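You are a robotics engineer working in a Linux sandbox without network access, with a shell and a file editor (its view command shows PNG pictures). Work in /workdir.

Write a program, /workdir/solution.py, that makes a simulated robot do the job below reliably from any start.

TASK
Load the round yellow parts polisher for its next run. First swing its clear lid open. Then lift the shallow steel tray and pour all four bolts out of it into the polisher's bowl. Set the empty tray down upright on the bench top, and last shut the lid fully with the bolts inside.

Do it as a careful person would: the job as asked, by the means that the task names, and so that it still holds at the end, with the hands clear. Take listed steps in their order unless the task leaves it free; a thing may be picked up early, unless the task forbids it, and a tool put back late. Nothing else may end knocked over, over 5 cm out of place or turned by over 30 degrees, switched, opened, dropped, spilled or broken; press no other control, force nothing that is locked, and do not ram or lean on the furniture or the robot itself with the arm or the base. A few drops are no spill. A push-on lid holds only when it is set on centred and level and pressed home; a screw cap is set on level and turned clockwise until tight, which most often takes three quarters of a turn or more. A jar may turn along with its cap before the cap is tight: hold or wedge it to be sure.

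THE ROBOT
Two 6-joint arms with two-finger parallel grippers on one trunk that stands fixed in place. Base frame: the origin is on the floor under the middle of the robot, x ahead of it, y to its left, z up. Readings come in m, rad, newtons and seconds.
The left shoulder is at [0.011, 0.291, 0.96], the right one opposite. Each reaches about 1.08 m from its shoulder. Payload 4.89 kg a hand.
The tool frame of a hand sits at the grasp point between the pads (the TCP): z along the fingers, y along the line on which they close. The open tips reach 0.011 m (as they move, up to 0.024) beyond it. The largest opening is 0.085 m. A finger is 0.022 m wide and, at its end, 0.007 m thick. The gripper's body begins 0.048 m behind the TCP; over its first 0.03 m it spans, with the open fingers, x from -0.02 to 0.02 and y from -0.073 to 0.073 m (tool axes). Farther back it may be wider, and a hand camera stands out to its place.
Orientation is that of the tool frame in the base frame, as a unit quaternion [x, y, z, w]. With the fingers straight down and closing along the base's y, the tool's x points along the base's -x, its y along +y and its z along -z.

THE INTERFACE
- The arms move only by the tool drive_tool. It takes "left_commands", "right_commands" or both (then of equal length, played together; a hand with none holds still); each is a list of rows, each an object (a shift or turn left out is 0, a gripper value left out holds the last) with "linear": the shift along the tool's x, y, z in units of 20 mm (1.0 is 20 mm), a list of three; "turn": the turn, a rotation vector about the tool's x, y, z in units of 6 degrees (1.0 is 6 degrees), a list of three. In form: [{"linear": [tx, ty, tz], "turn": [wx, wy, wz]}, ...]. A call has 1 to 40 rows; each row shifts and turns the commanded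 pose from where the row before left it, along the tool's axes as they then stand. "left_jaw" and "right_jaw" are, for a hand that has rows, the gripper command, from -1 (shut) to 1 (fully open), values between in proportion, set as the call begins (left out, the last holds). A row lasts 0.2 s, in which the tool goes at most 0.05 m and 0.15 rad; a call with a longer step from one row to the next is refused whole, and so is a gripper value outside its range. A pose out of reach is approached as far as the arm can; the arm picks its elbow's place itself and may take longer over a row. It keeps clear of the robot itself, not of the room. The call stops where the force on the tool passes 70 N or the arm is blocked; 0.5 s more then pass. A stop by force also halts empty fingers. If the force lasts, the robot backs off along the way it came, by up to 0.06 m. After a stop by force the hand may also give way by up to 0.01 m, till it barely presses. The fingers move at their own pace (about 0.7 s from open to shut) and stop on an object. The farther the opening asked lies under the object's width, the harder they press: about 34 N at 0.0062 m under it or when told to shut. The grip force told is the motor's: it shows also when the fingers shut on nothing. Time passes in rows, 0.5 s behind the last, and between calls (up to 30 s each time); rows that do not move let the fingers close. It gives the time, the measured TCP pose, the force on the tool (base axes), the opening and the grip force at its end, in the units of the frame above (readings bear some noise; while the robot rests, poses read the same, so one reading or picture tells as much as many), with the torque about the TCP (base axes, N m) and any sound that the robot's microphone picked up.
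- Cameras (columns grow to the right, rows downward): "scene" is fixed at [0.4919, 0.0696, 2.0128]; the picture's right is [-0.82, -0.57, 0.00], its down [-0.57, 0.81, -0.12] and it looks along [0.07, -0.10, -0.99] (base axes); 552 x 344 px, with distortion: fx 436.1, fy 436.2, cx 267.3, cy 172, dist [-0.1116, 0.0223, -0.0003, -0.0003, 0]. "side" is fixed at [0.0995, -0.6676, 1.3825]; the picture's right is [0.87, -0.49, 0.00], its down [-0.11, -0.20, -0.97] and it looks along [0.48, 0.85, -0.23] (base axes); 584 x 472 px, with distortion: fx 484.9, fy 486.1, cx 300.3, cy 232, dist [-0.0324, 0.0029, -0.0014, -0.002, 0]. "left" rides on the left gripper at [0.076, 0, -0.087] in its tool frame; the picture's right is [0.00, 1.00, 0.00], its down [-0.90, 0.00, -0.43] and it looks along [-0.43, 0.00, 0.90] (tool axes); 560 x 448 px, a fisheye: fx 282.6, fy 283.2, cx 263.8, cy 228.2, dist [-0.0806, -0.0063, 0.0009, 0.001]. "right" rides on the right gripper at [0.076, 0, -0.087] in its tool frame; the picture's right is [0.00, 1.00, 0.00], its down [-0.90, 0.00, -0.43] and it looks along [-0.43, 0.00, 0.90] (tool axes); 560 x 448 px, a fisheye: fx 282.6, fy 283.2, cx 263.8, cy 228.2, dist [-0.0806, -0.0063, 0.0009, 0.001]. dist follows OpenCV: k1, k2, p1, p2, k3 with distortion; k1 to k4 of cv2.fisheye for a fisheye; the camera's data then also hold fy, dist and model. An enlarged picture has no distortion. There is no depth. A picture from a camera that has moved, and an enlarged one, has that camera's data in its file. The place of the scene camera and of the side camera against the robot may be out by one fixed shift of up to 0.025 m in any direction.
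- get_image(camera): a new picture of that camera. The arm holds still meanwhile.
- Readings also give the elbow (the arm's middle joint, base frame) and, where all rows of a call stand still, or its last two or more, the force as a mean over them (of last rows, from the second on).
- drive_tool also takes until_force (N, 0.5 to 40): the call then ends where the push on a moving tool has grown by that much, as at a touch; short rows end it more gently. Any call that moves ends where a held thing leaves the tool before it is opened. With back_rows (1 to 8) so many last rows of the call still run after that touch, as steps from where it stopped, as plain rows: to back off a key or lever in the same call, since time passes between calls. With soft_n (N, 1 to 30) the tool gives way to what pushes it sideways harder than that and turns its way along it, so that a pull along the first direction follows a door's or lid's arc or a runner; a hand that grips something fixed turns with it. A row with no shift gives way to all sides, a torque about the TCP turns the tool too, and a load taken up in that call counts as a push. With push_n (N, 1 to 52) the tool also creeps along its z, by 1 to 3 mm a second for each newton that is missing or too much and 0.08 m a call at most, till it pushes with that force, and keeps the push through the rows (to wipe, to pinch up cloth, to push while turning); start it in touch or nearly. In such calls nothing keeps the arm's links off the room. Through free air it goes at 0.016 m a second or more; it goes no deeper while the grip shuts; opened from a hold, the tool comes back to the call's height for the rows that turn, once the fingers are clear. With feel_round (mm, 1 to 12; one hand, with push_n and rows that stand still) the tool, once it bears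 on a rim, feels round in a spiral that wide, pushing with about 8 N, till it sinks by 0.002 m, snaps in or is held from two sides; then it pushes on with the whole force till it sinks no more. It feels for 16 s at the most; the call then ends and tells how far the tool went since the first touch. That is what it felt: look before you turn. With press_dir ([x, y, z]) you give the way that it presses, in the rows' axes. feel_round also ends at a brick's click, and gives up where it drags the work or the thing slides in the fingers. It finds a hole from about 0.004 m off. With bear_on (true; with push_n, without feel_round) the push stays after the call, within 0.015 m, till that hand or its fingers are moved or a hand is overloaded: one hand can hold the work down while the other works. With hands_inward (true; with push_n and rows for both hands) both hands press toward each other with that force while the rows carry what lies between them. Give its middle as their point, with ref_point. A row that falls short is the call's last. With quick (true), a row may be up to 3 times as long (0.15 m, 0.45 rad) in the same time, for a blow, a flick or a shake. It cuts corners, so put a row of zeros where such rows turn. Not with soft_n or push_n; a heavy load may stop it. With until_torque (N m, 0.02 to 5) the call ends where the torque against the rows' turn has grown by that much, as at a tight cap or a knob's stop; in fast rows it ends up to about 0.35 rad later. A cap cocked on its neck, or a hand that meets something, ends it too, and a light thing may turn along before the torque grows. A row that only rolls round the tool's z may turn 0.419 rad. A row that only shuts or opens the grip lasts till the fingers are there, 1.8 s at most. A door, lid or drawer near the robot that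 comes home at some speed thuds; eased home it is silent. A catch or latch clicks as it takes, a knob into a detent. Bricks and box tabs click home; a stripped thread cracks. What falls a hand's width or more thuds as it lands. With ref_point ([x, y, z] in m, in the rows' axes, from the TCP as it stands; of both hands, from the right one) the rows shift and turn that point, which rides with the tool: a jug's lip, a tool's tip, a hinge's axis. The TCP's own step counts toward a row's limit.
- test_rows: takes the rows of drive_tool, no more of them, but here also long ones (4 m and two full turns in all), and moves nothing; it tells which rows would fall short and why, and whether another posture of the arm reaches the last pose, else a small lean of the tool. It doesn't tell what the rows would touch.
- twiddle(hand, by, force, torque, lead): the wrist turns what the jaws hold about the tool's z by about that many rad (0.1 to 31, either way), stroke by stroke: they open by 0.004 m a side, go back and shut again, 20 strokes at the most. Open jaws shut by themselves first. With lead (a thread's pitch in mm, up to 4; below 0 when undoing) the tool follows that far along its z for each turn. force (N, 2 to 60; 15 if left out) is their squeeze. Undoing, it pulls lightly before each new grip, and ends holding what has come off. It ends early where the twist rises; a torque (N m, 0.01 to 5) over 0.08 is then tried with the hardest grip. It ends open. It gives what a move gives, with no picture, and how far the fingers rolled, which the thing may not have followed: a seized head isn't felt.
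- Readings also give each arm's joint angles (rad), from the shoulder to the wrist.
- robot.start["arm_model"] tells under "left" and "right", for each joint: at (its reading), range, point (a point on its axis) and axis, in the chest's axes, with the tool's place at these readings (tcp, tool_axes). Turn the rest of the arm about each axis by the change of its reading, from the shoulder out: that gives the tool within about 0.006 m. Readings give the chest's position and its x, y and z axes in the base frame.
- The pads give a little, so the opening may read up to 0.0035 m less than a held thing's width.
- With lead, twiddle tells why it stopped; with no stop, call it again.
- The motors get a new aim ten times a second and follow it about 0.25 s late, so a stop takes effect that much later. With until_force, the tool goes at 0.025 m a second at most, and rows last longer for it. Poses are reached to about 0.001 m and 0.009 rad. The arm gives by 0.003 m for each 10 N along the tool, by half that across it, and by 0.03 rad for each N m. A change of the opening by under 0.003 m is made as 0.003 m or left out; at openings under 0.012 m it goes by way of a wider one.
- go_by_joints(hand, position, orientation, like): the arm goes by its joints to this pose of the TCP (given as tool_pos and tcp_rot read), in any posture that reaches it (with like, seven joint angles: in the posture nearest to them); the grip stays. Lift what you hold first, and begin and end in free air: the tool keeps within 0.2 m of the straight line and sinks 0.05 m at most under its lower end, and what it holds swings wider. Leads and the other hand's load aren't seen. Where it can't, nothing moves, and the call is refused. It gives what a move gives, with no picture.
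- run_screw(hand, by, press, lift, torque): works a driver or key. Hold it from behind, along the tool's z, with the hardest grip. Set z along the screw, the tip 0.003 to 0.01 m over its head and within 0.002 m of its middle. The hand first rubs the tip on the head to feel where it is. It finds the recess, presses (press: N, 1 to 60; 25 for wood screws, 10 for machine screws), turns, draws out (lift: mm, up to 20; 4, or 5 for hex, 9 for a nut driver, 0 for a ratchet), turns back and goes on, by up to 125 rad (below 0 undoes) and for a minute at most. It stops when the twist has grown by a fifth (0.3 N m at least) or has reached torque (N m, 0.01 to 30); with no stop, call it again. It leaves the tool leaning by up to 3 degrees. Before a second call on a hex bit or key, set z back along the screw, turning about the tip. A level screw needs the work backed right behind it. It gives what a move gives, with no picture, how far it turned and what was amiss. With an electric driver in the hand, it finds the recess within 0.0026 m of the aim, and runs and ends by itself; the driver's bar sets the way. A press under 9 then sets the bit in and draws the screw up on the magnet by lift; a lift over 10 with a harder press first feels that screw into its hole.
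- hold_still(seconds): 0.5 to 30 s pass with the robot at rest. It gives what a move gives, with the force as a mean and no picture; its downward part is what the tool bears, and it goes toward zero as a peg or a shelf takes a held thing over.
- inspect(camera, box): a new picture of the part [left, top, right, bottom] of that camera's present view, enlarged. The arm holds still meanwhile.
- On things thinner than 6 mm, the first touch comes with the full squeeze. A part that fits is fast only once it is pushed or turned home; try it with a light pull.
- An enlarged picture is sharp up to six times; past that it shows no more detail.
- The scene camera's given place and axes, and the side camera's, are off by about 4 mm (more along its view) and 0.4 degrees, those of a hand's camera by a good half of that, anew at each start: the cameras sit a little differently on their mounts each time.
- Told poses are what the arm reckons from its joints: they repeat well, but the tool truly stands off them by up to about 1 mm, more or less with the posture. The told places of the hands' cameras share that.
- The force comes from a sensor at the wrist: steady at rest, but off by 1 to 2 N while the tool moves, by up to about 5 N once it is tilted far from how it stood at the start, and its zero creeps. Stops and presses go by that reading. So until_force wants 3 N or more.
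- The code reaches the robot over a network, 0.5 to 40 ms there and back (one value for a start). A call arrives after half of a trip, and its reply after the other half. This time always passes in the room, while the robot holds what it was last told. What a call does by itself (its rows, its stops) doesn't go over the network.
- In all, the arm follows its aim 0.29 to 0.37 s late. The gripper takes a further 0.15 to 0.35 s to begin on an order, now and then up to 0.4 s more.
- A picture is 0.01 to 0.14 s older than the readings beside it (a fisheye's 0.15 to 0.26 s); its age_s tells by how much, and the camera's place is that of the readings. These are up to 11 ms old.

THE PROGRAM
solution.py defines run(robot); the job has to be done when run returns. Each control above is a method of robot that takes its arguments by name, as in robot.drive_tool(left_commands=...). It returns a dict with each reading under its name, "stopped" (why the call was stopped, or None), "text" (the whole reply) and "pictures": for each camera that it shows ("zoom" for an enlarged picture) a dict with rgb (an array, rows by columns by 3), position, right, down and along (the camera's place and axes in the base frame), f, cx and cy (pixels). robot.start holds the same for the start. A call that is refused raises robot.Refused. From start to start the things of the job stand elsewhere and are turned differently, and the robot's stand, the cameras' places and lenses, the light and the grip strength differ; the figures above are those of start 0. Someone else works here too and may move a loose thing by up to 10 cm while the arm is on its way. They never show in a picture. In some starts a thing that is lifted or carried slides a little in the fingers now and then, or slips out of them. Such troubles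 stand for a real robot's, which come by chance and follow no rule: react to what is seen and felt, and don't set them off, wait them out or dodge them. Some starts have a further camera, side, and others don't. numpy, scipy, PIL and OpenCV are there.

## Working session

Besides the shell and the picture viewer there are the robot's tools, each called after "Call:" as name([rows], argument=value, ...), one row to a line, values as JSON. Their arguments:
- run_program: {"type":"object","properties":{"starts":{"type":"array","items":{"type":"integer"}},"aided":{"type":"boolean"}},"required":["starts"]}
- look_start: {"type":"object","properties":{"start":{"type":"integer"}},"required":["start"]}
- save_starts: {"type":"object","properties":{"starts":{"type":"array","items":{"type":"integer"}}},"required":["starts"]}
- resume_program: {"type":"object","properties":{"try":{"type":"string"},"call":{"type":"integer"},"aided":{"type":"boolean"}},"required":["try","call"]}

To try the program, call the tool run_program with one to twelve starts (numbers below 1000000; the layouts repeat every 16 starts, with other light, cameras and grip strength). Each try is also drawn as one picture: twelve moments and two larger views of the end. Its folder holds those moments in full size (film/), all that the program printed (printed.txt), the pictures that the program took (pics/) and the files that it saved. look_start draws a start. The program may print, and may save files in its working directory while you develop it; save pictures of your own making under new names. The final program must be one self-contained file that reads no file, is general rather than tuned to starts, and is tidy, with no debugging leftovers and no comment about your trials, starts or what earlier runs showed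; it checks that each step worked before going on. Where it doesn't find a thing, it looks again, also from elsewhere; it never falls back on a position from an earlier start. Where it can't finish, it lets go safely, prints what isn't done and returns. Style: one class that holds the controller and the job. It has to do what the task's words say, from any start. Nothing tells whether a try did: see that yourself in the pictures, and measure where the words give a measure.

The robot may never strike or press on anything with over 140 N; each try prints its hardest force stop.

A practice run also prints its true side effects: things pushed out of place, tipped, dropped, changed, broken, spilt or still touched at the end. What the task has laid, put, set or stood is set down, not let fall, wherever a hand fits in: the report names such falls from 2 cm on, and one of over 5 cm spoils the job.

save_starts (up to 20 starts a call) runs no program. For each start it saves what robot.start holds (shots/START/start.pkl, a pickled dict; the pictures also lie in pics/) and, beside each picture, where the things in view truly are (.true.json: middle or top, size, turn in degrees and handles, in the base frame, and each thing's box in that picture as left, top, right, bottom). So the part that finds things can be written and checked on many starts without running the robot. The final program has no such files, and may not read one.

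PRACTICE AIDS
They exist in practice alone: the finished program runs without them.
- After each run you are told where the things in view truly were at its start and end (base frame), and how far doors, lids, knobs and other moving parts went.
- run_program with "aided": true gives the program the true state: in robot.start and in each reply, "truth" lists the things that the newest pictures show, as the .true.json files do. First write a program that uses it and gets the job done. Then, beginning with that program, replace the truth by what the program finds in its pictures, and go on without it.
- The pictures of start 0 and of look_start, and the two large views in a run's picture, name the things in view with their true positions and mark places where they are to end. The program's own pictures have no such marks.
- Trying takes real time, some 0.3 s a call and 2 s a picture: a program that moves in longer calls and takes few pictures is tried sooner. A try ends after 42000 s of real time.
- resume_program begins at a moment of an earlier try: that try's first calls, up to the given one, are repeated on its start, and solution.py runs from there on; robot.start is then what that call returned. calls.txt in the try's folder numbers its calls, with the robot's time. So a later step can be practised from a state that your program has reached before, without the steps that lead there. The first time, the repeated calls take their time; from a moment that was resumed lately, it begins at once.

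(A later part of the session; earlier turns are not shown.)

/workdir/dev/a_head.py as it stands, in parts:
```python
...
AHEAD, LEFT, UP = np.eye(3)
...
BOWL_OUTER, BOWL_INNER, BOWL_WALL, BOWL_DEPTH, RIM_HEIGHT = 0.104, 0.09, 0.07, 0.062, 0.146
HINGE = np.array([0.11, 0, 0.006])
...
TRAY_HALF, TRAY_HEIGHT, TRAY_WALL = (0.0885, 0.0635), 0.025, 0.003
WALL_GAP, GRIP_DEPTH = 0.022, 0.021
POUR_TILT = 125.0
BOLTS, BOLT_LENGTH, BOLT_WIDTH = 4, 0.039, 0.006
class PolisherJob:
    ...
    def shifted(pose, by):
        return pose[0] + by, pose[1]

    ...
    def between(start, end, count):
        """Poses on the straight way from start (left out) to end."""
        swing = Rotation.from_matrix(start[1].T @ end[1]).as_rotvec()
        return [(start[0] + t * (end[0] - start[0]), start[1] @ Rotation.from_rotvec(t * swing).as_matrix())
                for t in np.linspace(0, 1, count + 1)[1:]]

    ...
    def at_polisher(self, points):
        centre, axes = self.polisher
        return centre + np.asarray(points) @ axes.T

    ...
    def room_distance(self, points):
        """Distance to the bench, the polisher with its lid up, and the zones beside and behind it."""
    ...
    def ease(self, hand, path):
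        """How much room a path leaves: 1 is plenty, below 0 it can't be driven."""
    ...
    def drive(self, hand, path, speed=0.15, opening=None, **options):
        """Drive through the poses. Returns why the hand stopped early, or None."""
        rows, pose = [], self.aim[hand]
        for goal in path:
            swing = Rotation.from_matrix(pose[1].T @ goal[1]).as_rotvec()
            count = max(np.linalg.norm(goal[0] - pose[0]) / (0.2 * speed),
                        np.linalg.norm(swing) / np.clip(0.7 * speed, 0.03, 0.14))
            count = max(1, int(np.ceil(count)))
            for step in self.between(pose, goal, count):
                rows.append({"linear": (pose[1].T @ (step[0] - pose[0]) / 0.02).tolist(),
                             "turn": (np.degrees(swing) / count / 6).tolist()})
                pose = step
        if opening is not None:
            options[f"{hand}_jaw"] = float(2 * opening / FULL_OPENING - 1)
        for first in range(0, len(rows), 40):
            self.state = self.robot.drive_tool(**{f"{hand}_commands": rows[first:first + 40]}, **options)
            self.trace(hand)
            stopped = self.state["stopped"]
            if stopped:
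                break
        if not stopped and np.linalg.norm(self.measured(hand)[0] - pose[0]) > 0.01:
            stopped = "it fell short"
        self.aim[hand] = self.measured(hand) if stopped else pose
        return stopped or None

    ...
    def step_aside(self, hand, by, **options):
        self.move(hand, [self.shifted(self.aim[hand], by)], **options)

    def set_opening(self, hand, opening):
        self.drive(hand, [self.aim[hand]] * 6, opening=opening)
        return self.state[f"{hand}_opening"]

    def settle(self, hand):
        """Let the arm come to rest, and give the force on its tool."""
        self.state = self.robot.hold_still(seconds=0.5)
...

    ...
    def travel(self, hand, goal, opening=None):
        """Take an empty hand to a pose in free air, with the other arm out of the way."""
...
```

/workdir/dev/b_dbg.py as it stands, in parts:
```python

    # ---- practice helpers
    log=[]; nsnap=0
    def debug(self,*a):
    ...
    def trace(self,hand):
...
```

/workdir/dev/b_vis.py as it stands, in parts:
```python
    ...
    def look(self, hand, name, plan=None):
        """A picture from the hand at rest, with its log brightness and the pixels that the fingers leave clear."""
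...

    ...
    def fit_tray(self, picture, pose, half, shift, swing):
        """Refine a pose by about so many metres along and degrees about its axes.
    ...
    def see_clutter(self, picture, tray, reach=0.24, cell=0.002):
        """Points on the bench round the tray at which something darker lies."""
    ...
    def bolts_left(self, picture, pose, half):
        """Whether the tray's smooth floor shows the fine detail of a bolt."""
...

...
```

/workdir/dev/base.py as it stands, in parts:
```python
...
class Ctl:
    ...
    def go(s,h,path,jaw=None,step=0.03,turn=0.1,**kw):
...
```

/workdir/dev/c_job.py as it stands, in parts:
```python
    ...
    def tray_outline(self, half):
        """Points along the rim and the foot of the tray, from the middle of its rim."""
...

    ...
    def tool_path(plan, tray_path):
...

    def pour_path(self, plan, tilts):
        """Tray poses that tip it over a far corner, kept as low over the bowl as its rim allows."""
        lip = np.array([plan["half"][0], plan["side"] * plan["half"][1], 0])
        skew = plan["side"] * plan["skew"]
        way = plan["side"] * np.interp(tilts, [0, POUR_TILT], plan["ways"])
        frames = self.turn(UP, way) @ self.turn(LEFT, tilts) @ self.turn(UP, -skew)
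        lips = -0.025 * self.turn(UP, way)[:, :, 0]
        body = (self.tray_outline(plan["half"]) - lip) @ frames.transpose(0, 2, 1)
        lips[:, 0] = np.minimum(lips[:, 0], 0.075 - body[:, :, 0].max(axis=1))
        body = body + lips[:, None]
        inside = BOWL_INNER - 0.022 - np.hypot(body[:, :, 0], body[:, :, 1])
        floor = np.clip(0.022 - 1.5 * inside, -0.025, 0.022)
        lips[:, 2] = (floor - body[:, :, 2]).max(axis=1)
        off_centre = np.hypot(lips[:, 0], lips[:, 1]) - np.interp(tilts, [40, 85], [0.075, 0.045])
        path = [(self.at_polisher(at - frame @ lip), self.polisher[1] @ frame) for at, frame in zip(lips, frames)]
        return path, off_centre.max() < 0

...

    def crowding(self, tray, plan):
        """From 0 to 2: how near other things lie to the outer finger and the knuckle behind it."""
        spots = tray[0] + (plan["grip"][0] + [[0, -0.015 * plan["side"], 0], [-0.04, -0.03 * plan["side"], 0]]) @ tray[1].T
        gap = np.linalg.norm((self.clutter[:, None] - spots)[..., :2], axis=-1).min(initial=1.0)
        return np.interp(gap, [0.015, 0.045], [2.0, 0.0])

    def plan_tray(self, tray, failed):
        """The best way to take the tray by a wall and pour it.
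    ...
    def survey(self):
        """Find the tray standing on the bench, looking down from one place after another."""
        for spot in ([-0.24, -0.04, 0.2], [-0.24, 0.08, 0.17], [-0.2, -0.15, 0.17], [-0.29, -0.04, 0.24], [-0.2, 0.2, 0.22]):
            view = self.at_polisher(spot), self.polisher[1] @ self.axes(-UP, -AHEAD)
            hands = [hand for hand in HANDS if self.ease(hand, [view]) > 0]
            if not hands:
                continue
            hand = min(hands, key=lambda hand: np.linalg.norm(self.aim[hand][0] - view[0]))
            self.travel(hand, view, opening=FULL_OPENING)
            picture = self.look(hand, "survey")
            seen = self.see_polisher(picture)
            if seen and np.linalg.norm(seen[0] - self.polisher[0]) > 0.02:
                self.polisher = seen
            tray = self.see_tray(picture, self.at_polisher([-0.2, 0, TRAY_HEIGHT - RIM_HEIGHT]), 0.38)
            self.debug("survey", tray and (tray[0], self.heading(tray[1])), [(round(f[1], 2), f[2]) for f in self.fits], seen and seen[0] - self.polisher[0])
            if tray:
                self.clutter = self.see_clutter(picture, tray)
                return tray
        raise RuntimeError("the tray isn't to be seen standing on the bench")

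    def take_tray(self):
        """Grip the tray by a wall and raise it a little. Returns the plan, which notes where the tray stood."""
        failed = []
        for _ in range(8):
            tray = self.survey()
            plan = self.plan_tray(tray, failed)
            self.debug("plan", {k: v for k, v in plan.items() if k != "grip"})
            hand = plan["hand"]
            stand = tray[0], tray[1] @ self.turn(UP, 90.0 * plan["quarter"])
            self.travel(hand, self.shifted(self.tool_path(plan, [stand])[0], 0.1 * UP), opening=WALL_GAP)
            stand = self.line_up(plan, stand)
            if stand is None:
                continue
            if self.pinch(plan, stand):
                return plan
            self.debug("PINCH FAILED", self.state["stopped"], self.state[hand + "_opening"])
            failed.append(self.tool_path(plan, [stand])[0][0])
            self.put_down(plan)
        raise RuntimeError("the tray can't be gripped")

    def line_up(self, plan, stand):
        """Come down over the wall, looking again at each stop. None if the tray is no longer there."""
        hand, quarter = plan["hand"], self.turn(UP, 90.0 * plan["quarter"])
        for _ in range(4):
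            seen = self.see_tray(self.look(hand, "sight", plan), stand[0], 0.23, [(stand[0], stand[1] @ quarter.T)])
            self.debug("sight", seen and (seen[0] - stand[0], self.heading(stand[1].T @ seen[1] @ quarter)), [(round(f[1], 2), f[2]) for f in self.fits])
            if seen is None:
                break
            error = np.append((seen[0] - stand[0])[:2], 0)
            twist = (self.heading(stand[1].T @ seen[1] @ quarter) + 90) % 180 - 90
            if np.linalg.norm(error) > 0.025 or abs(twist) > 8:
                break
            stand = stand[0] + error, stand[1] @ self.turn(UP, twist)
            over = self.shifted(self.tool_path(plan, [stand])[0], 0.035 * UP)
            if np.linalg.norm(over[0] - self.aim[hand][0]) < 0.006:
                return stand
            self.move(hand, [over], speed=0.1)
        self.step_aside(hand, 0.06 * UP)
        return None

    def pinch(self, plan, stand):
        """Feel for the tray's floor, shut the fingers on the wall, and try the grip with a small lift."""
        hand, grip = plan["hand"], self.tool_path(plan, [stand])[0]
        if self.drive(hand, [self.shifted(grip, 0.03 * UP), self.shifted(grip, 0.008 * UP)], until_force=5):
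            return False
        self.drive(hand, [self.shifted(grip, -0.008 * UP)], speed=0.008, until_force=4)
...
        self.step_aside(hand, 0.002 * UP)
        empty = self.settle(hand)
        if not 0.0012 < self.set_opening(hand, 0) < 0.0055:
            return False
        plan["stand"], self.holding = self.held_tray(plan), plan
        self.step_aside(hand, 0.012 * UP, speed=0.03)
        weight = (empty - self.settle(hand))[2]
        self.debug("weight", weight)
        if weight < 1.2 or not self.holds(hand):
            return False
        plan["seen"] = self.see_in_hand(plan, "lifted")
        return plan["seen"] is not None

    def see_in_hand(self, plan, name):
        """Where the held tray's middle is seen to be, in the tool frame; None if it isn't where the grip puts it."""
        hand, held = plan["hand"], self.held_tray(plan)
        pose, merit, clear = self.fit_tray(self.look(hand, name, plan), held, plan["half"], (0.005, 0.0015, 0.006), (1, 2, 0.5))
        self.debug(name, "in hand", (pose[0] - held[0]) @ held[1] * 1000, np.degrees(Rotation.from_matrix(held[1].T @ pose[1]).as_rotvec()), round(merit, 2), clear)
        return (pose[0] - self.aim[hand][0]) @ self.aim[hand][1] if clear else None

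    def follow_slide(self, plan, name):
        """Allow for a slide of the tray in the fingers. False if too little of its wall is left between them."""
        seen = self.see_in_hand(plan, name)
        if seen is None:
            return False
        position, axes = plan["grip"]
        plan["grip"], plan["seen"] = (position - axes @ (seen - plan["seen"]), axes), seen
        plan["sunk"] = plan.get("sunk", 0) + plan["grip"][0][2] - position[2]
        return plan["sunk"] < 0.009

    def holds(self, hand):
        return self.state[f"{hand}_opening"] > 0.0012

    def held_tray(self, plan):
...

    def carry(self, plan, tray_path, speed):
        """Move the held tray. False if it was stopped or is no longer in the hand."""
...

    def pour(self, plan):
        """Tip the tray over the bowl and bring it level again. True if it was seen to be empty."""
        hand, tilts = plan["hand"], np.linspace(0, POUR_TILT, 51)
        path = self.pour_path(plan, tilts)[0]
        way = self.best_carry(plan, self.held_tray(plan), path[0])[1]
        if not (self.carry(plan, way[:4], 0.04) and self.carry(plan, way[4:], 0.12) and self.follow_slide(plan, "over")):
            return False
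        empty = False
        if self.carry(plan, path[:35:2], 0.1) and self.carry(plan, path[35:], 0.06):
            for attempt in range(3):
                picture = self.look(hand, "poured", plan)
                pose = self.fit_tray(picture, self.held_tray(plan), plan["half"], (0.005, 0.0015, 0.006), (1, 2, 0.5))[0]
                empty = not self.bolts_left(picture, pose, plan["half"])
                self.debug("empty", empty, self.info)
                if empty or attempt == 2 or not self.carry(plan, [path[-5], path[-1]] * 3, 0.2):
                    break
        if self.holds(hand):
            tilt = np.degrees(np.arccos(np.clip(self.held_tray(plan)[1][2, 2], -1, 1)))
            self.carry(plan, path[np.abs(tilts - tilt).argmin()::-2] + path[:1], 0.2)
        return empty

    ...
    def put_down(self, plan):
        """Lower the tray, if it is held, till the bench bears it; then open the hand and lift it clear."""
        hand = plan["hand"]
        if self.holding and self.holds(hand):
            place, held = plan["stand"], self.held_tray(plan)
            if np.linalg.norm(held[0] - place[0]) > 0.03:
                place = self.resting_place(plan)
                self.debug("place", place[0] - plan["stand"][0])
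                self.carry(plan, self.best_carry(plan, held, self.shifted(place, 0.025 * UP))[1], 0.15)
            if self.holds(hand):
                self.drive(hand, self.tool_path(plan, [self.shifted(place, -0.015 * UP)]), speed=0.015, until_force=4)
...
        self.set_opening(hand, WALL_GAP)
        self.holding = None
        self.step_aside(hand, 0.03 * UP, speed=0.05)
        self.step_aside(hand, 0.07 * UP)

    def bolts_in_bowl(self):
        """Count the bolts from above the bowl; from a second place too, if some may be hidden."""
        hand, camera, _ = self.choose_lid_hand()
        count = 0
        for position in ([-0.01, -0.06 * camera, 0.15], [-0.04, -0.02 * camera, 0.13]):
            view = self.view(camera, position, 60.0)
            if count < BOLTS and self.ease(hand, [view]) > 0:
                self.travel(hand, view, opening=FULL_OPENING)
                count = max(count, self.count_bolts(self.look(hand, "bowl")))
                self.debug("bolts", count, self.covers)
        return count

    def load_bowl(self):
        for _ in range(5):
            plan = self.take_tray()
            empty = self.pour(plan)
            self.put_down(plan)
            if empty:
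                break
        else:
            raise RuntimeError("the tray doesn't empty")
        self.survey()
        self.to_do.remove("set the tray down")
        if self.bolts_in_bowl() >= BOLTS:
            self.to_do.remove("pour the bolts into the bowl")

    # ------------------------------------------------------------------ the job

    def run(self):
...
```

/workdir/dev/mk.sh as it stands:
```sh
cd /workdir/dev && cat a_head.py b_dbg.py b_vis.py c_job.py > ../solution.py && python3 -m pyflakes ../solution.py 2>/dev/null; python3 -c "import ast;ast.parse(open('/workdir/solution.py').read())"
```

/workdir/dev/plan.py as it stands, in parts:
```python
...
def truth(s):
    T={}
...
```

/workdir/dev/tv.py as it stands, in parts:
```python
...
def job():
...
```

```bash
cd /workdir/dev && python3 - <<'E'
s=open('c_job.py').read()
a=s.index('    def pour_path('); b=s.index('    def crowding(')
s=s[:a]+'''    def tipped(self, plan, ways, tilts):
        """Axes of the tray tipped by so many degrees, with its pouring corner leading the given way."""
        return self.turn(UP, ways) @ self.turn(LEFT, tilts) @ self.turn(UP, -plan["side"] * plan["skew"])

    @staticmethod
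    def pour_way(plan, tilts):
        return plan["side"] * np.interp(tilts, [0, POUR_TILT], plan["ways"])

    def pour_path(self, plan, tilts):
        """Tray poses that tip it over a far corner, kept as low over the bowl as its rim allows.

        Also tells whether that corner stays well inside the bowl.
        """
        lip, way = np.array([plan["half"][0], plan["side"] * plan["half"][1], 0]), self.pour_way(plan, tilts)
        frames = self.tipped(plan, way, tilts)
        lips = -0.025 * self.turn(UP, way)[:, :, 0]
        body = (self.tray_outline(plan["half"]) - lip) @ frames.transpose(0, 2, 1)
        lips[:, 0] = np.minimum(lips[:, 0], 0.075 - body[:, :, 0].max(axis=1))
        body = body + lips[:, None]
        inside = BOWL_INNER - 0.022 - np.hypot(body[:, :, 0], body[:, :, 1])
        floor = np.clip(0.022 - 1.5 * inside, -0.025, 0.022)
        lips[:, 2] = (floor - body[:, :, 2]).max(axis=1)
        off_centre = np.hypot(lips[:, 0], lips[:, 1]) - np.interp(tilts, [40, 85], [0.075, 0.045])
        path = [(self.at_polisher(at - frame @ lip), self.polisher[1] @ frame) for at, frame in zip(lips, frames)]
        return path, off_centre.max() < 0

    def carry_path(self, start, end, spin):
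        """Level way of the tray: up, across while it spins by so many degrees, and down."""
        height = max(start[0][2], end[0][2]) + 0.008
        if np.linalg.norm(end[0] - start[0]) > 0.12 or abs(spin) > 30:
            height = max(height, self.polisher[0][2] + TRAY_HEIGHT + 0.03)
        leave, arrive = (np.append(pose[0][:2], height) for pose in (start, end))
        level = self.turn(UP, self.heading(start[1]))
        across = [(leave + t * (arrive - leave), self.turn(UP, t * spin) @ level) for t in np.linspace(0, 1, 13)]
        return self.between(start, across[0], 4) + across[1:] + [end]

    def best_carry(self, plan, start, end):
        """The room that the better of the two ways round leaves, and that way."""
        spin = (self.heading(end[1]) - self.heading(start[1]) + 180) % 360 - 180
        paths = [self.carry_path(start, end, turn) for turn in (spin, spin - np.copysign(360, spin))]
        short, long = (self.ease(plan["hand"], self.tool_path(plan, [start] + path)) for path in paths)
        return (short, paths[0]) if short > 0.2 or short >= long else (long, paths[1])

    def way_home(self, plan, place):
        """Way from the end of the pour to just over the place, coming level on the way. None if there is no room."""
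        out = self.pour_path(plan, np.linspace(POUR_TILT, 90, 6))[0]
        outline, way, t = self.tray_outline(plan["half"]), self.pour_way(plan, 90.0), np.linspace(0, 1, 21)
        turn = self.heading(self.polisher[1].T @ place[1]) + plan["side"] * plan["skew"] - way
        turn = (turn + 180) % 360 - 180
        for spin, power in itertools.product((turn, turn - np.copysign(360, turn)), (2.0, 1.0, 0.6)):
            frames = self.polisher[1] @ self.tipped(plan, way + t * spin, 90 * (1 - t ** power))
            centres = out[-1][0] + np.outer(t, place[0] - out[-1][0])
            body = outline @ frames.transpose(0, 2, 1)
            radius = np.linalg.norm((centres[:, None] + body - self.polisher[0])[..., :2], axis=-1)
            centres[:, 2] = self.polisher[0][2] + (np.interp(radius, [0.135, 0.185], [0.025, -0.07]) - body[..., 2]).max(axis=1)
            path = out + list(zip(centres, frames)) + [self.shifted(place, 0.03 * UP)]
            if self.room_distance(centres[:, None] + body).min() > 0.015 \\
                    and self.ease(plan["hand"], self.tool_path(plan, path)) > 0.1:
                return path
        return None

'''+s[b:]
s=s.replace('''                self.clutter = self.see_clutter(picture, tray)
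''','''                self.clutter = np.vstack([self.clutter, self.see_clutter(picture, tray)])
''')
a=s.index('    def take_tray('); b=s.index('    def line_up(')
s=s[:a]+'''    def take_tray(self):
        """Grip the tray by a wall and raise it a little. Returns the plan of the grip and the pour."""
        failed = []
        for _ in range(10):
            tray = self.survey()
            plan = self.plan_tray(tray, failed)
            self.debug("plan", {k: v for k, v in plan.items() if k != "grip"})
            hand = plan["hand"]
            stand = tray[0], tray[1] @ self.turn(UP, 90.0 * plan["quarter"])
            self.travel(hand, self.shifted(self.tool_path(plan, [stand])[0], 0.1 * UP), opening=WALL_GAP)
            stand = self.line_up(plan, stand)
            if stand is None:
                continue
            if not self.pinch(plan, stand):
                self.debug("PINCH FAILED", self.state["stopped"], self.state[hand + "_opening"])
                failed.append(self.tool_path(plan, [stand])[0][0])
                self.let_go(hand)
            elif plan["askew"] and len(failed) < 4:
                self.debug("ASKEW FAIL")
                failed.append(self.tool_path(plan, [stand])[0][0])
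                self.put_down(plan)
            else:
                return plan
        raise RuntimeError("the tray can't be gripped")

'''+s[b:]
a=s.index('    def pinch('); b=s.index('    def holds(')
s=s[:a]+'''    def pinch(self, plan, stand):
        """Feel for the tray's floor, shut the fingers on the wall, and try the grip with a small lift."""
        hand, grip = plan["hand"], self.tool_path(plan, [stand])[0]
        if self.drive(hand, [self.shifted(grip, 0.03 * UP), self.shifted(grip, 0.02 * UP)], until_force=5):
            return False
        self.drive(hand, [self.shifted(grip, -0.008 * UP)], speed=0.01, until_force=4)
        self.debug("floor", (self.aim[hand][0] - grip[0]) * 1000, bool(self.state["stopped"]))
        self.step_aside(hand, 0.002 * UP)
        empty = self.settle(hand)
        if not 0.0012 < self.set_opening(hand, 0) < 0.0055:
            return False
        stand, self.holding = self.held_tray(plan), plan
        self.step_aside(hand, 0.012 * UP, speed=0.03)
        weight = (empty - self.settle(hand))[2]
        self.debug("weight", weight)
        if weight < 1.2 or not self.holds(hand) or not self.follow_slide(plan, "lifted"):
            self.drive(hand, [self.shifted(self.aim[hand], -0.012 * UP)], until_force=4)
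            return False
        self.home = self.home or (stand[0], stand[1] @ self.turn(UP, -90.0 * plan["quarter"]))
        plan["askew"] = stand[0][2] > self.home[0][2] + 0.004 or self.tilt(self.held_tray(plan)) > 3
        return True

    def follow_slide(self, plan, name):
        """Look at the held tray and allow for how it has moved in the fingers. False if it isn't seen."""
        hand, held = plan["hand"], self.held_tray(plan)
        picture = self.look(hand, name, plan)
        pose, merit, seen = self.fit_tray(picture, held, plan["half"], (0.005, 0.0015, 0.007), (1, 2.5, 0.5))
        self.debug(name, "in hand", (pose[0] - held[0]) @ held[1] * 1000, np.degrees(Rotation.from_matrix(held[1].T @ pose[1]).as_rotvec()), round(merit, 2), seen)
        plan["loaded"] = self.bolts_left(picture, pose, plan["half"])
        if seen:
            offset = (pose[0] - held[0]) @ held[1]
            slide = (offset - plan.setdefault("bias", offset)) * [1, 0, 1]
            back = self.turn(LEFT, -np.degrees(Rotation.from_matrix(held[1].T @ pose[1]).as_rotvec()[1]))
            plan["grip"] = back @ (plan["grip"][0] - slide), back @ plan["grip"][1]
            plan["sunk"] = plan.get("sunk", 0.0) - slide[2]
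            self.debug("   sunk", round(plan["sunk"] * 1000, 1), "loaded", plan["loaded"], self.info)
        return seen

    @staticmethod
    def tilt(pose):
        return np.degrees(np.arccos(np.clip(pose[1][2, 2], -1, 1)))

'''+s[b:]
a=s.index('    def pour(self'); b=s.index('    def bolts_in_bowl(')
s=s[:a]+'''    def pour(self, plan, most_sunk):
        """Tip the tray over the bowl and bring it level again. True if it was seen to be empty."""
        hand, tilts = plan["hand"], np.linspace(0, POUR_TILT, 51)
        path = self.pour_path(plan, tilts)[0]
        way = self.best_carry(plan, self.held_tray(plan), path[0])[1]
        home = self.way_home(plan, self.resting_places(plan)[0])
        self.debug("way home", home is not None)
        if not (self.carry(plan, way[:4], 0.04) and self.carry(plan, way[4:], 0.12)
                and self.follow_slide(plan, "over") and plan["sunk"] < most_sunk):
            self.debug("NO POUR FAIL")
            return False
        empty, tipping = False, self.carry(plan, path[:35:2], 0.1) and self.carry(plan, path[35:], 0.06)
        for shake in [[], [path[-5], path[-1]] * 3, [path[-8], path[-1]] * 3]:
            tipping = tipping and not empty and self.carry(plan, shake, 0.2)
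            if tipping:
                self.follow_slide(plan, "poured")
                empty = not plan["loaded"]
        if self.holds(hand):
            back = path[np.abs(tilts - self.tilt(self.held_tray(plan))).argmin()::-2] + path[:1]
            self.carry(plan, home if empty and home else back, 0.2)
        return empty

    def resting_places(self, plan):
        """Free places at or near the tray's first one, those further in from the bench's edge first."""
        heading = self.heading(self.home[1]) + 90 * plan["quarter"]
        axes = max(self.turn(UP, [heading, heading + 180]), key=lambda axes: axes[:, 0] @ plan["stand"][1][:, 0])
        inward = self.axes(UP, self.polisher[0] - self.home[0])
        places = []
        for aside, ahead in itertools.product((0, 0.03, -0.03), (0.04, 0.03, 0.02, 0.01, 0)):
            place = self.home[0] + inward @ [ahead, aside, 0], axes
            rim = place[0] + self.tray_outline(plan["half"]) @ axes.T
            under = np.all(np.abs((self.clutter - place[0]) @ axes)[:, :2] < np.add(plan["half"], 0.025), axis=1)
            free = np.linalg.norm((rim - self.polisher[0])[:, :2], axis=1).min() > 0.155 and not under.any() \\
                and self.crowding(place, plan) < 0.5 and self.ease(plan["hand"], self.tool_path(plan, [place])) > 0.2
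            if (free or aside == ahead == 0) and all(np.linalg.norm(place[0] - other[0]) > 0.028 for other in places):
                places.append(place)
        return places

    def put_down(self, plan):
        """Lower the tray till the bench bears it, and let go. True if it came to stand at the bench's height."""
        hand, flat = plan["hand"], False
        for place in self.resting_places(plan)[:3]:
            over, held = self.shifted(place, 0.03 * UP), self.held_tray(plan)
            self.debug("place", place[0] - self.home[0])
            if self.holds(hand) and np.linalg.norm(held[0] - over[0]) > 0.01:
                self.carry(plan, self.best_carry(plan, held, over)[1], 0.15)
            if not self.holds(hand):
                break
            if self.drive(hand, self.tool_path(plan, [self.shifted(place, -0.012 * UP)]), speed=0.02, until_force=4):
                self.debug("touch", (self.held_tray(plan)[0] - place[0]) * 1000, bool(self.state["stopped"]))
                flat = self.holds(hand) and self.follow_slide(plan, "down") and self.held_tray(plan)[0][2] < place[0][2] + 0.007
                self.debug("flat", flat, (self.held_tray(plan)[0] - place[0]) * 1000)
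            if flat:
                break
        self.let_go(hand)
        return flat

    def let_go(self, hand):
        self.set_opening(hand, WALL_GAP)
        self.holding = None
        self.step_aside(hand, 0.03 * UP, speed=0.05)
        self.step_aside(hand, 0.07 * UP)

'''+s[b:]
s=s.replace('''        stand, self.holding = self.held_tray(plan), plan
''','''        stand = plan["stand"] = self.held_tray(plan)
''').replace('''        self.home = self.home or (''','''        self.holding = plan
        self.home = self.home or (''')
a=s.index('    def load_bowl('); b=s.index('    # ------------------------------------------------------------------ the job')
s=s[:a]+'''    def load_bowl(self):
        """Pour and set down, taking the tray anew whenever it has slid or slipped."""
        empty = False
        for attempt in range(6):
            plan = self.take_tray()
            empty = empty or self.pour(plan, 0.005 if attempt < 3 else 0.01)
            if self.put_down(plan) and empty:
                break
        else:
            raise RuntimeError("the tray doesn't come to stand flat" if empty else "the tray doesn't empty")
        self.survey()
        self.to_do.remove("set the tray down")
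        if self.bolts_in_bowl() >= BOLTS:
            self.to_do.remove("pour the bolts into the bowl")

'''+s[b:]
open('c_job.py','w').write(s)
h=open('a_head.py').read()
h=h.replace("        self.holding = None\n","        self.holding = self.home = None\n")
h=h.replace("        rows, pose = [], self.aim[hand]\n","        rows, pose, stopped = [], self.aim[hand], None\n")
open('a_head.py','w').write(h)
E
cat > e11.py <<'E'
exec(open('/workdir/dev/tv.py').read())
from plan import truth
j=job()
for s in range(16):
    T=truth(s); j.polisher=np.array(T['polisher lid']['pivot'])-HINGE,np.eye(3); t=T['steel parts tray']
    tray=np.r_[t['centre'][:2],.925],j.turn(UP,float(t['yaw'])); t0=time.time(); p=j.plan_tray(tray,[]); t1=time.time()
    j.home=tray; p['stand']=tray[0],tray[1]@j.turn(UP,90.*p['quarter']); pl=j.resting_places(p); w=j.way_home(p,pl[0])
    if w:
        tp=j.tool_path(p,w); rot=sum(np.linalg.norm(Rotation.from_matrix(a[1].T@b[1]).as_rotvec()) for a,b in zip(tp,tp[1:]))
    print(s,p['hand'],p['quarter'],p['side'],p['skew'],p['ways'],round(p['room'],2),len(pl),None if not w else (round(j.tilt(w[16])),round(np.degrees(rot)),round(w[-2][0][2],3)),round(t1-t0,1),round(time.time()-t1,2))
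E
python3 e11.py
```

```text
0 right 2 -1 45.0 (45.0, 135.0) 1.0 3 (68, 133, np.float64(1.038)) 0.3 0.01
1 right 2 -1 45.0 (45.0, 120.0) 0.98 6 (68, 144, np.float64(1.05)) 0.2 0.01
2 left 2 1 45.0 (45.0, 150.0) 0.99 6 (68, 169, np.float64(1.049)) 0.2 0.01
3 right 2 -1 60.0 (60.0, 120.0) 1.0 6 (68, 130, np.float64(1.05)) 0.3 0.01
4 right 2 -1 45.0 (45.0, 135.0) 1.0 6 (68, 145, np.float64(1.054)) 0.4 0.01
5 left 0 1 60.0 (75.0, 150.0) 0.78 1 (68, 145, np.float64(1.093)) 0.2 0.01
6 right 0 -1 45.0 (45.0, 120.0) 0.98 4 (68, 138, np.float64(1.057)) 0.1 0.01
7 left 0 -1 45.0 (60.0, 150.0) 0.18 2 (68, 135, np.float64(1.025)) 0.4 0.01
8 right 2 -1 45.0 (45.0, 135.0) 1.0 6 (68, 135, np.float64(1.043)) 0.3 0.01
9 right 2 -1 45.0 (45.0, 120.0) 0.98 5 (68, 144, np.float64(1.026)) 0.4 0.01
10 right 2 -1 60.0 (60.0, 120.0) 1.0 6 (68, 131, np.float64(1.035)) 0.4 0.01
11 left 2 1 45.0 (45.0, 150.0) 0.9 1 (68, 172, np.float64(1.075)) 0.1 0.0
12 left 0 1 45.0 (45.0, 150.0) 0.91 6 (68, 163, np.float64(1.028)) 0.1 0.01
13 left 0 1 60.0 (75.0, 150.0) 1.0 6 (68, 146, np.float64(1.053)) 0.1 0.01
14 left 2 1 60.0 (60.0, 150.0) 1.0 3 (68, 147, np.float64(1.04)) 0.2 0.01
15 right 2 -1 60.0 (60.0, 120.0) 1.0 4 (68, 131, np.float64(1.046)) 0.3 0.01
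```

```bash
cd /workdir; ls; ls dev; cat dev/mk.sh; wc -l dev/a_head.py dev/b_dbg.py dev/b_vis.py dev/c_job.py; cat dev/a_head.py
```

```text
dev
pics
runs
shots
solution.py
start0
a_head.py
b_aided.py
b_dbg.py
b_vis.py
base.py
c2.py
c_job.py
cal.py
e1.py
e10.py
e11.py
e2.py
e3.py
e4.py
e9.py
kin.py
mk.sh
mont.py
old_a.py
old_b.py
old_c.py
plan.py
rand_plan.py
rep.sh
show.py
t.py
t_bench.py
t_bench2.py
t_bowl.py
t_bowl2.py
t_hand.py
t_left.py
t_lid.py
t_pol.py
t_sight.py
t_tray.py
tv.py
x_lift.py
cd /workdir/dev && cat a_head.py b_dbg.py b_vis.py c_job.py > ../solution.py && python3 -m pyflakes ../solution.py 2>/dev/null; python3 -c "import ast;ast.parse(open('/workdir/solution.py').read())"
  235 dev/a_head.py
   14 dev/b_dbg.py
  283 dev/b_vis.py
  459 dev/c_job.py
  991 total
"""Load the parts polisher: open its lid, pour in the bolts, set the tray down, shut the lid."""
import itertools

import cv2
import numpy as np
from scipy.optimize import least_squares
from scipy.spatial.transform import Rotation

AHEAD, LEFT, UP = np.eye(3)
HANDS = ("left", "right")

# The arm (m): upper arm, forearm, sideways offset of the wrist, wrist link, wrist centre to TCP.
UPPER_ARM, FOREARM, WRIST_SIDE, WRIST_LINK, HAND_LENGTH = 0.425, 0.392, 0.134, 0.1, 0.242
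TOOL_AT_ZERO = np.array([[-1.0, 0, 0], [0, 0, 1], [0, 1, 0]])
FULL_OPENING = 0.085
# Balls (x, y, z, radius in the tool frame) round the knuckles, the gripper's body and the camera.
HAND_BALLS = np.array([[0, 0.04, -0.06, 0.025], [0, -0.04, -0.06, 0.025], [0, 0, -0.11, 0.045],
                       [0, 0, -0.17, 0.045], [0.08, 0, -0.097, 0.03]])
ARM_RADIUS = 0.065

# The polisher, from the middle of its rim, with x from the lid's tab to the hinge.
BOWL_OUTER, BOWL_INNER, BOWL_WALL, BOWL_DEPTH, RIM_HEIGHT = 0.104, 0.09, 0.07, 0.062, 0.146
HINGE = np.array([0.11, 0, 0.006])
SWITCH = np.array([-0.1165, 0, -0.111])
TAB_END, TAB_LENGTH, TAB_WIDTH, TAB_UNDER, TAB_OVER = 0.244, 0.036, 0.05, -0.005, 0.002
LID_RADIUS, LID_UNDER, LID_OPEN = 0.105, -0.003, 93.0

# The tray: half its length and width, and the height of its rim.
TRAY_HALF, TRAY_HEIGHT, TRAY_WALL = (0.0885, 0.0635), 0.025, 0.003
WALL_GAP, GRIP_DEPTH = 0.022, 0.021
POUR_TILT = 125.0
BOLTS, BOLT_LENGTH, BOLT_WIDTH = 4, 0.039, 0.006


class PolisherJob:
    """The controller and the job. A pose is (position, 3x3 axes) in the base frame."""

    def __init__(self, robot):
        self.robot = robot
        self.state = robot.start
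        self.aim = {hand: self.measured(hand) for hand in HANDS}
        model = robot.start["arm_model"]["right"]
        self.shoulder = np.add(model["point"][0], robot.start["chest position"])
        self.limits = np.delete(np.array(model["range"]), 2, axis=0)
        self.polisher = None
        self.clutter = np.empty((0, 3))
        self.holding = self.home = None
        self.to_do = ["open the lid", "pour the bolts into the bowl", "set the tray down", "shut the lid"]

    # ------------------------------------------------------------------ geometry

    @staticmethod
    def turn(axis, degrees):
        """Rotation matrices about an axis, one for each angle given."""
        return Rotation.from_rotvec(np.multiply.outer(np.radians(degrees), axis)).as_matrix()

    @staticmethod
    def axes(z, x):
        """Axes with the given z, and x as near as can be to the given one."""
        z = z / np.linalg.norm(z)
        x = x - z * (x @ z)
        x = x / np.linalg.norm(x)
        return np.column_stack([x, np.cross(z, x), z])

    @staticmethod
    def heading(axes):
        return np.degrees(np.arctan2(axes[1, 0], axes[0, 0]))

    @staticmethod
    def shifted(pose, by):
        return pose[0] + by, pose[1]

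    @staticmethod
    def between(start, end, count):
        """Poses on the straight way from start (left out) to end."""
        swing = Rotation.from_matrix(start[1].T @ end[1]).as_rotvec()
        return [(start[0] + t * (end[0] - start[0]), start[1] @ Rotation.from_rotvec(t * swing).as_matrix())
                for t in np.linspace(0, 1, count + 1)[1:]]

    @staticmethod
    def tip_reach(opening):
        """How far the fingertips reach beyond the TCP."""
        return 0.024 - 0.013 * (opening / FULL_OPENING) ** 2

    def at_polisher(self, points):
        centre, axes = self.polisher
        return centre + np.asarray(points) @ axes.T

    @property
    def bench_height(self):
        return self.polisher[0][2] - RIM_HEIGHT

    # ------------------------------------------------------------------ kinematics and clearance

    @staticmethod
    def mirror(hand):
        return np.array([1.0, 1.0 if hand == "right" else -1.0, 1.0])

    def solve_arm(self, hand, path):
        """Joint angles (elbow up) for each pose, and points along the forearm and the wrist."""
        mirror = self.mirror(hand)
        axes = np.array([pose[1] for pose in path]) * np.outer(mirror, mirror)
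        wrist = np.array([pose[0] for pose in path]) * mirror - HAND_LENGTH * axes[:, :, 2] - self.shoulder
        spread = np.maximum(np.hypot(wrist[:, 0], wrist[:, 1]), WRIST_SIDE)
        pan = np.arctan2(wrist[:, 1], wrist[:, 0]) - np.arcsin(WRIST_SIDE / spread)
        plane = self.turn(UP, np.degrees(pan))
        rest = plane.transpose(0, 2, 1) @ axes @ TOOL_AT_ZERO.T
        pitch = np.arctan2(-rest[:, 0, 1], -rest[:, 2, 1])
        bend = np.arccos(np.clip(rest[:, 1, 1], -1, 1))
        roll = np.arctan2(-rest[:, 1, 0], rest[:, 1, 2])
        out = np.sqrt(spread ** 2 - WRIST_SIDE ** 2) - WRIST_LINK * np.cos(pitch)
        high = wrist[:, 2] + WRIST_LINK * np.sin(pitch)
        elbow = np.arccos(np.clip((out ** 2 + high ** 2 - UPPER_ARM ** 2 - FOREARM ** 2)
                                  / (2 * UPPER_ARM * FOREARM), -1, 1))
        lift = np.arctan2(out, high) - np.arctan2(FOREARM * np.sin(elbow), UPPER_ARM + FOREARM * np.cos(elbow))
        lowest = self.limits[3].mean() - np.pi
        nod = (lift + elbow - pitch - lowest) % (2 * np.pi) + lowest
        joint = UPPER_ARM * np.column_stack([np.sin(lift), 0 * lift, np.cos(lift)])
        end = np.column_stack([out, 0 * out, high])
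        links = np.stack([(joint + end) / 2, (joint + 3 * end) / 4, end, end + WRIST_SIDE * LEFT], axis=1)
        links = np.concatenate([links @ plane.transpose(0, 2, 1), wrist[:, None]], axis=1)
        return np.column_stack([pan, lift, elbow, nod, bend, roll]), (links + self.shoulder) * mirror

    def pose_of(self, hand, joints):
        pan, lift, elbow, nod, bend, roll = joints
        mirror, pitch, plane = self.mirror(hand), lift + elbow - nod, self.turn(UP, np.degrees(pan))
        axes = plane @ Rotation.from_euler("YXY", [pitch, -bend, roll]).as_matrix() @ TOOL_AT_ZERO
        wrist = [UPPER_ARM * np.sin(lift) + FOREARM * np.sin(lift + elbow) + WRIST_LINK * np.cos(pitch), WRIST_SIDE,
                 UPPER_ARM * np.cos(lift) + FOREARM * np.cos(lift + elbow) - WRIST_LINK * np.sin(pitch)]
        return (self.shoulder + plane @ wrist + HAND_LENGTH * axes[:, 2]) * mirror, axes * np.outer(mirror, mirror)

    def room_distance(self, points):
        """Distance to the bench, the polisher with its lid up, and the zones beside and behind it."""
        if self.polisher is None:
            return np.full(points.shape[:-1], np.inf)
        x, y, z = np.moveaxis((points - self.polisher[0]) @ self.polisher[1], -1, 0)
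        radius = np.hypot(x, y)
        solids = [(z + RIM_HEIGHT,), (radius - 0.105, z), (radius - 0.125, z + 0.09),
                  (0.105 - x, abs(y) - 0.11, z - 0.245), (0.15 - x, z - 0.16),
                  (-0.13 - x, 0.2 - y, z - 0.03), (-0.04 - x, y + 0.26, z - 0.16)]
        return np.min([np.linalg.norm(np.maximum(faces, 0), axis=0) + np.minimum(np.max(faces, axis=0), 0)
                       for faces in solids], axis=0)

    def ease(self, hand, path):
        """How much room a path leaves: 1 is plenty, below 0 it can't be driven."""
        joints, links = self.solve_arm(hand, path)
        if len(path) > 1 and np.abs(np.diff(joints, axis=0)).max() > 1.2:
            return -1.0
        spare = np.minimum(joints - self.limits[:, 0], self.limits[:, 1] - joints)
        spare[:, 2] -= 0.2
        spare[:, 4] = np.minimum(joints[:, 4], np.pi - joints[:, 4]) - 0.25
        balls = np.array([position + HAND_BALLS[:, :3] @ axes.T for position, axes in path])
        return min(1.0, (spare.min() - 0.05) / 0.3,
                   ((self.room_distance(balls) - HAND_BALLS[:, 3]).min() - 0.005) / 0.02,
                   (self.room_distance(links).min() - ARM_RADIUS - 0.015) / 0.03)

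    # ------------------------------------------------------------------ motion

    def measured(self, hand):
        return (np.array(self.state[f"{hand}_tool_pos"], float),
                Rotation.from_quat(self.state[f"{hand}_tcp_rot"]).as_matrix())

    def drive(self, hand, path, speed=0.15, opening=None, **options):
        """Drive through the poses. Returns why the hand stopped early, or None."""
        rows, pose, stopped = [], self.aim[hand], None
        for goal in path:
            swing = Rotation.from_matrix(pose[1].T @ goal[1]).as_rotvec()
            count = max(np.linalg.norm(goal[0] - pose[0]) / (0.2 * speed),
                        np.linalg.norm(swing) / np.clip(0.7 * speed, 0.03, 0.14))
            count = max(1, int(np.ceil(count)))
            for step in self.between(pose, goal, count):
                rows.append({"linear": (pose[1].T @ (step[0] - pose[0]) / 0.02).tolist(),
                             "turn": (np.degrees(swing) / count / 6).tolist()})
                pose = step
        if opening is not None:
            options[f"{hand}_jaw"] = float(2 * opening / FULL_OPENING - 1)
        for first in range(0, len(rows), 40):
            self.state = self.robot.drive_tool(**{f"{hand}_commands": rows[first:first + 40]}, **options)
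            self.trace(hand)
            stopped = self.state["stopped"]
            if stopped:
                break
        if not stopped and np.linalg.norm(self.measured(hand)[0] - pose[0]) > 0.01:
            stopped = "it fell short"
        self.aim[hand] = self.measured(hand) if stopped else pose
        return stopped or None

    def move(self, hand, path, **options):
        """Drive through free air, where nothing should stop the hand."""
        stopped = self.drive(hand, path, **options)
        if stopped:
            raise RuntimeError(f"the {hand} hand was stopped on its way: {stopped}")

    def step_aside(self, hand, by, **options):
        self.move(hand, [self.shifted(self.aim[hand], by)], **options)

    def set_opening(self, hand, opening):
        self.drive(hand, [self.aim[hand]] * 6, opening=opening)
        return self.state[f"{hand}_opening"]

    def settle(self, hand):
        """Let the arm come to rest, and give the force on its tool."""
        self.state = self.robot.hold_still(seconds=0.5)
        return np.array(self.state.get(f"{hand}_mean force", self.state[f"{hand}_force"]))

    def swing(self, hand, start, end):
        """Poses along the way on which the joints turn evenly."""
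        first, last = self.solve_arm(hand, [start, end])[0]
        count = int(np.abs(last - first).max() / 0.07) + 1
        return [self.pose_of(hand, first + t * (last - first)) for t in np.linspace(0, 1, count + 1)[1:-1]] + [end]

    def parked(self, hand):
        return np.array([0.3, -0.45, 1.35]) * self.mirror(hand), self.axes(-UP, -AHEAD)

    def travel(self, hand, goal, opening=None):
        """Take an empty hand to a pose in free air, with the other arm out of the way."""
        other = HANDS[hand == "left"]
        if goal is not None and np.linalg.norm(self.aim[other][0] - self.parked(other)[0]) > 0.02:
            self.travel(other, None)
        start, goal = self.aim[hand], goal or self.parked(hand)
        routes = [self.swing(hand, start, goal)]
        for by in ([0, 0, 0.08], [-0.08, 0, 0.08], [-0.15, 0, 0.15]):
            leave, arrive = self.shifted(start, by), self.shifted(goal, by)
            routes.append(self.between(start, leave, 4) + self.swing(hand, leave, arrive) + self.between(arrive, goal, 4))
        routes.append(self.swing(hand, start, self.parked(hand)) + self.swing(hand, self.parked(hand), goal))
        wanted = min(self.ease(hand, [start]), self.ease(hand, [goal])) - 0.05
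        lowest = min(start[0][2], goal[0][2]) - 0.03
        for route in routes:
            tips = np.array([position + 0.01 * axes[:, 2] for position, axes in route])
            room = self.room_distance(tips)
            if self.ease(hand, route) >= wanted and tips[:, 2].min() > lowest \
                    and room.min() >= min(0.04, room[0], room[-1]):
                return self.move(hand, route, speed=0.22, opening=opening)
        raise RuntimeError(f"no clear way for the {hand} hand")
```

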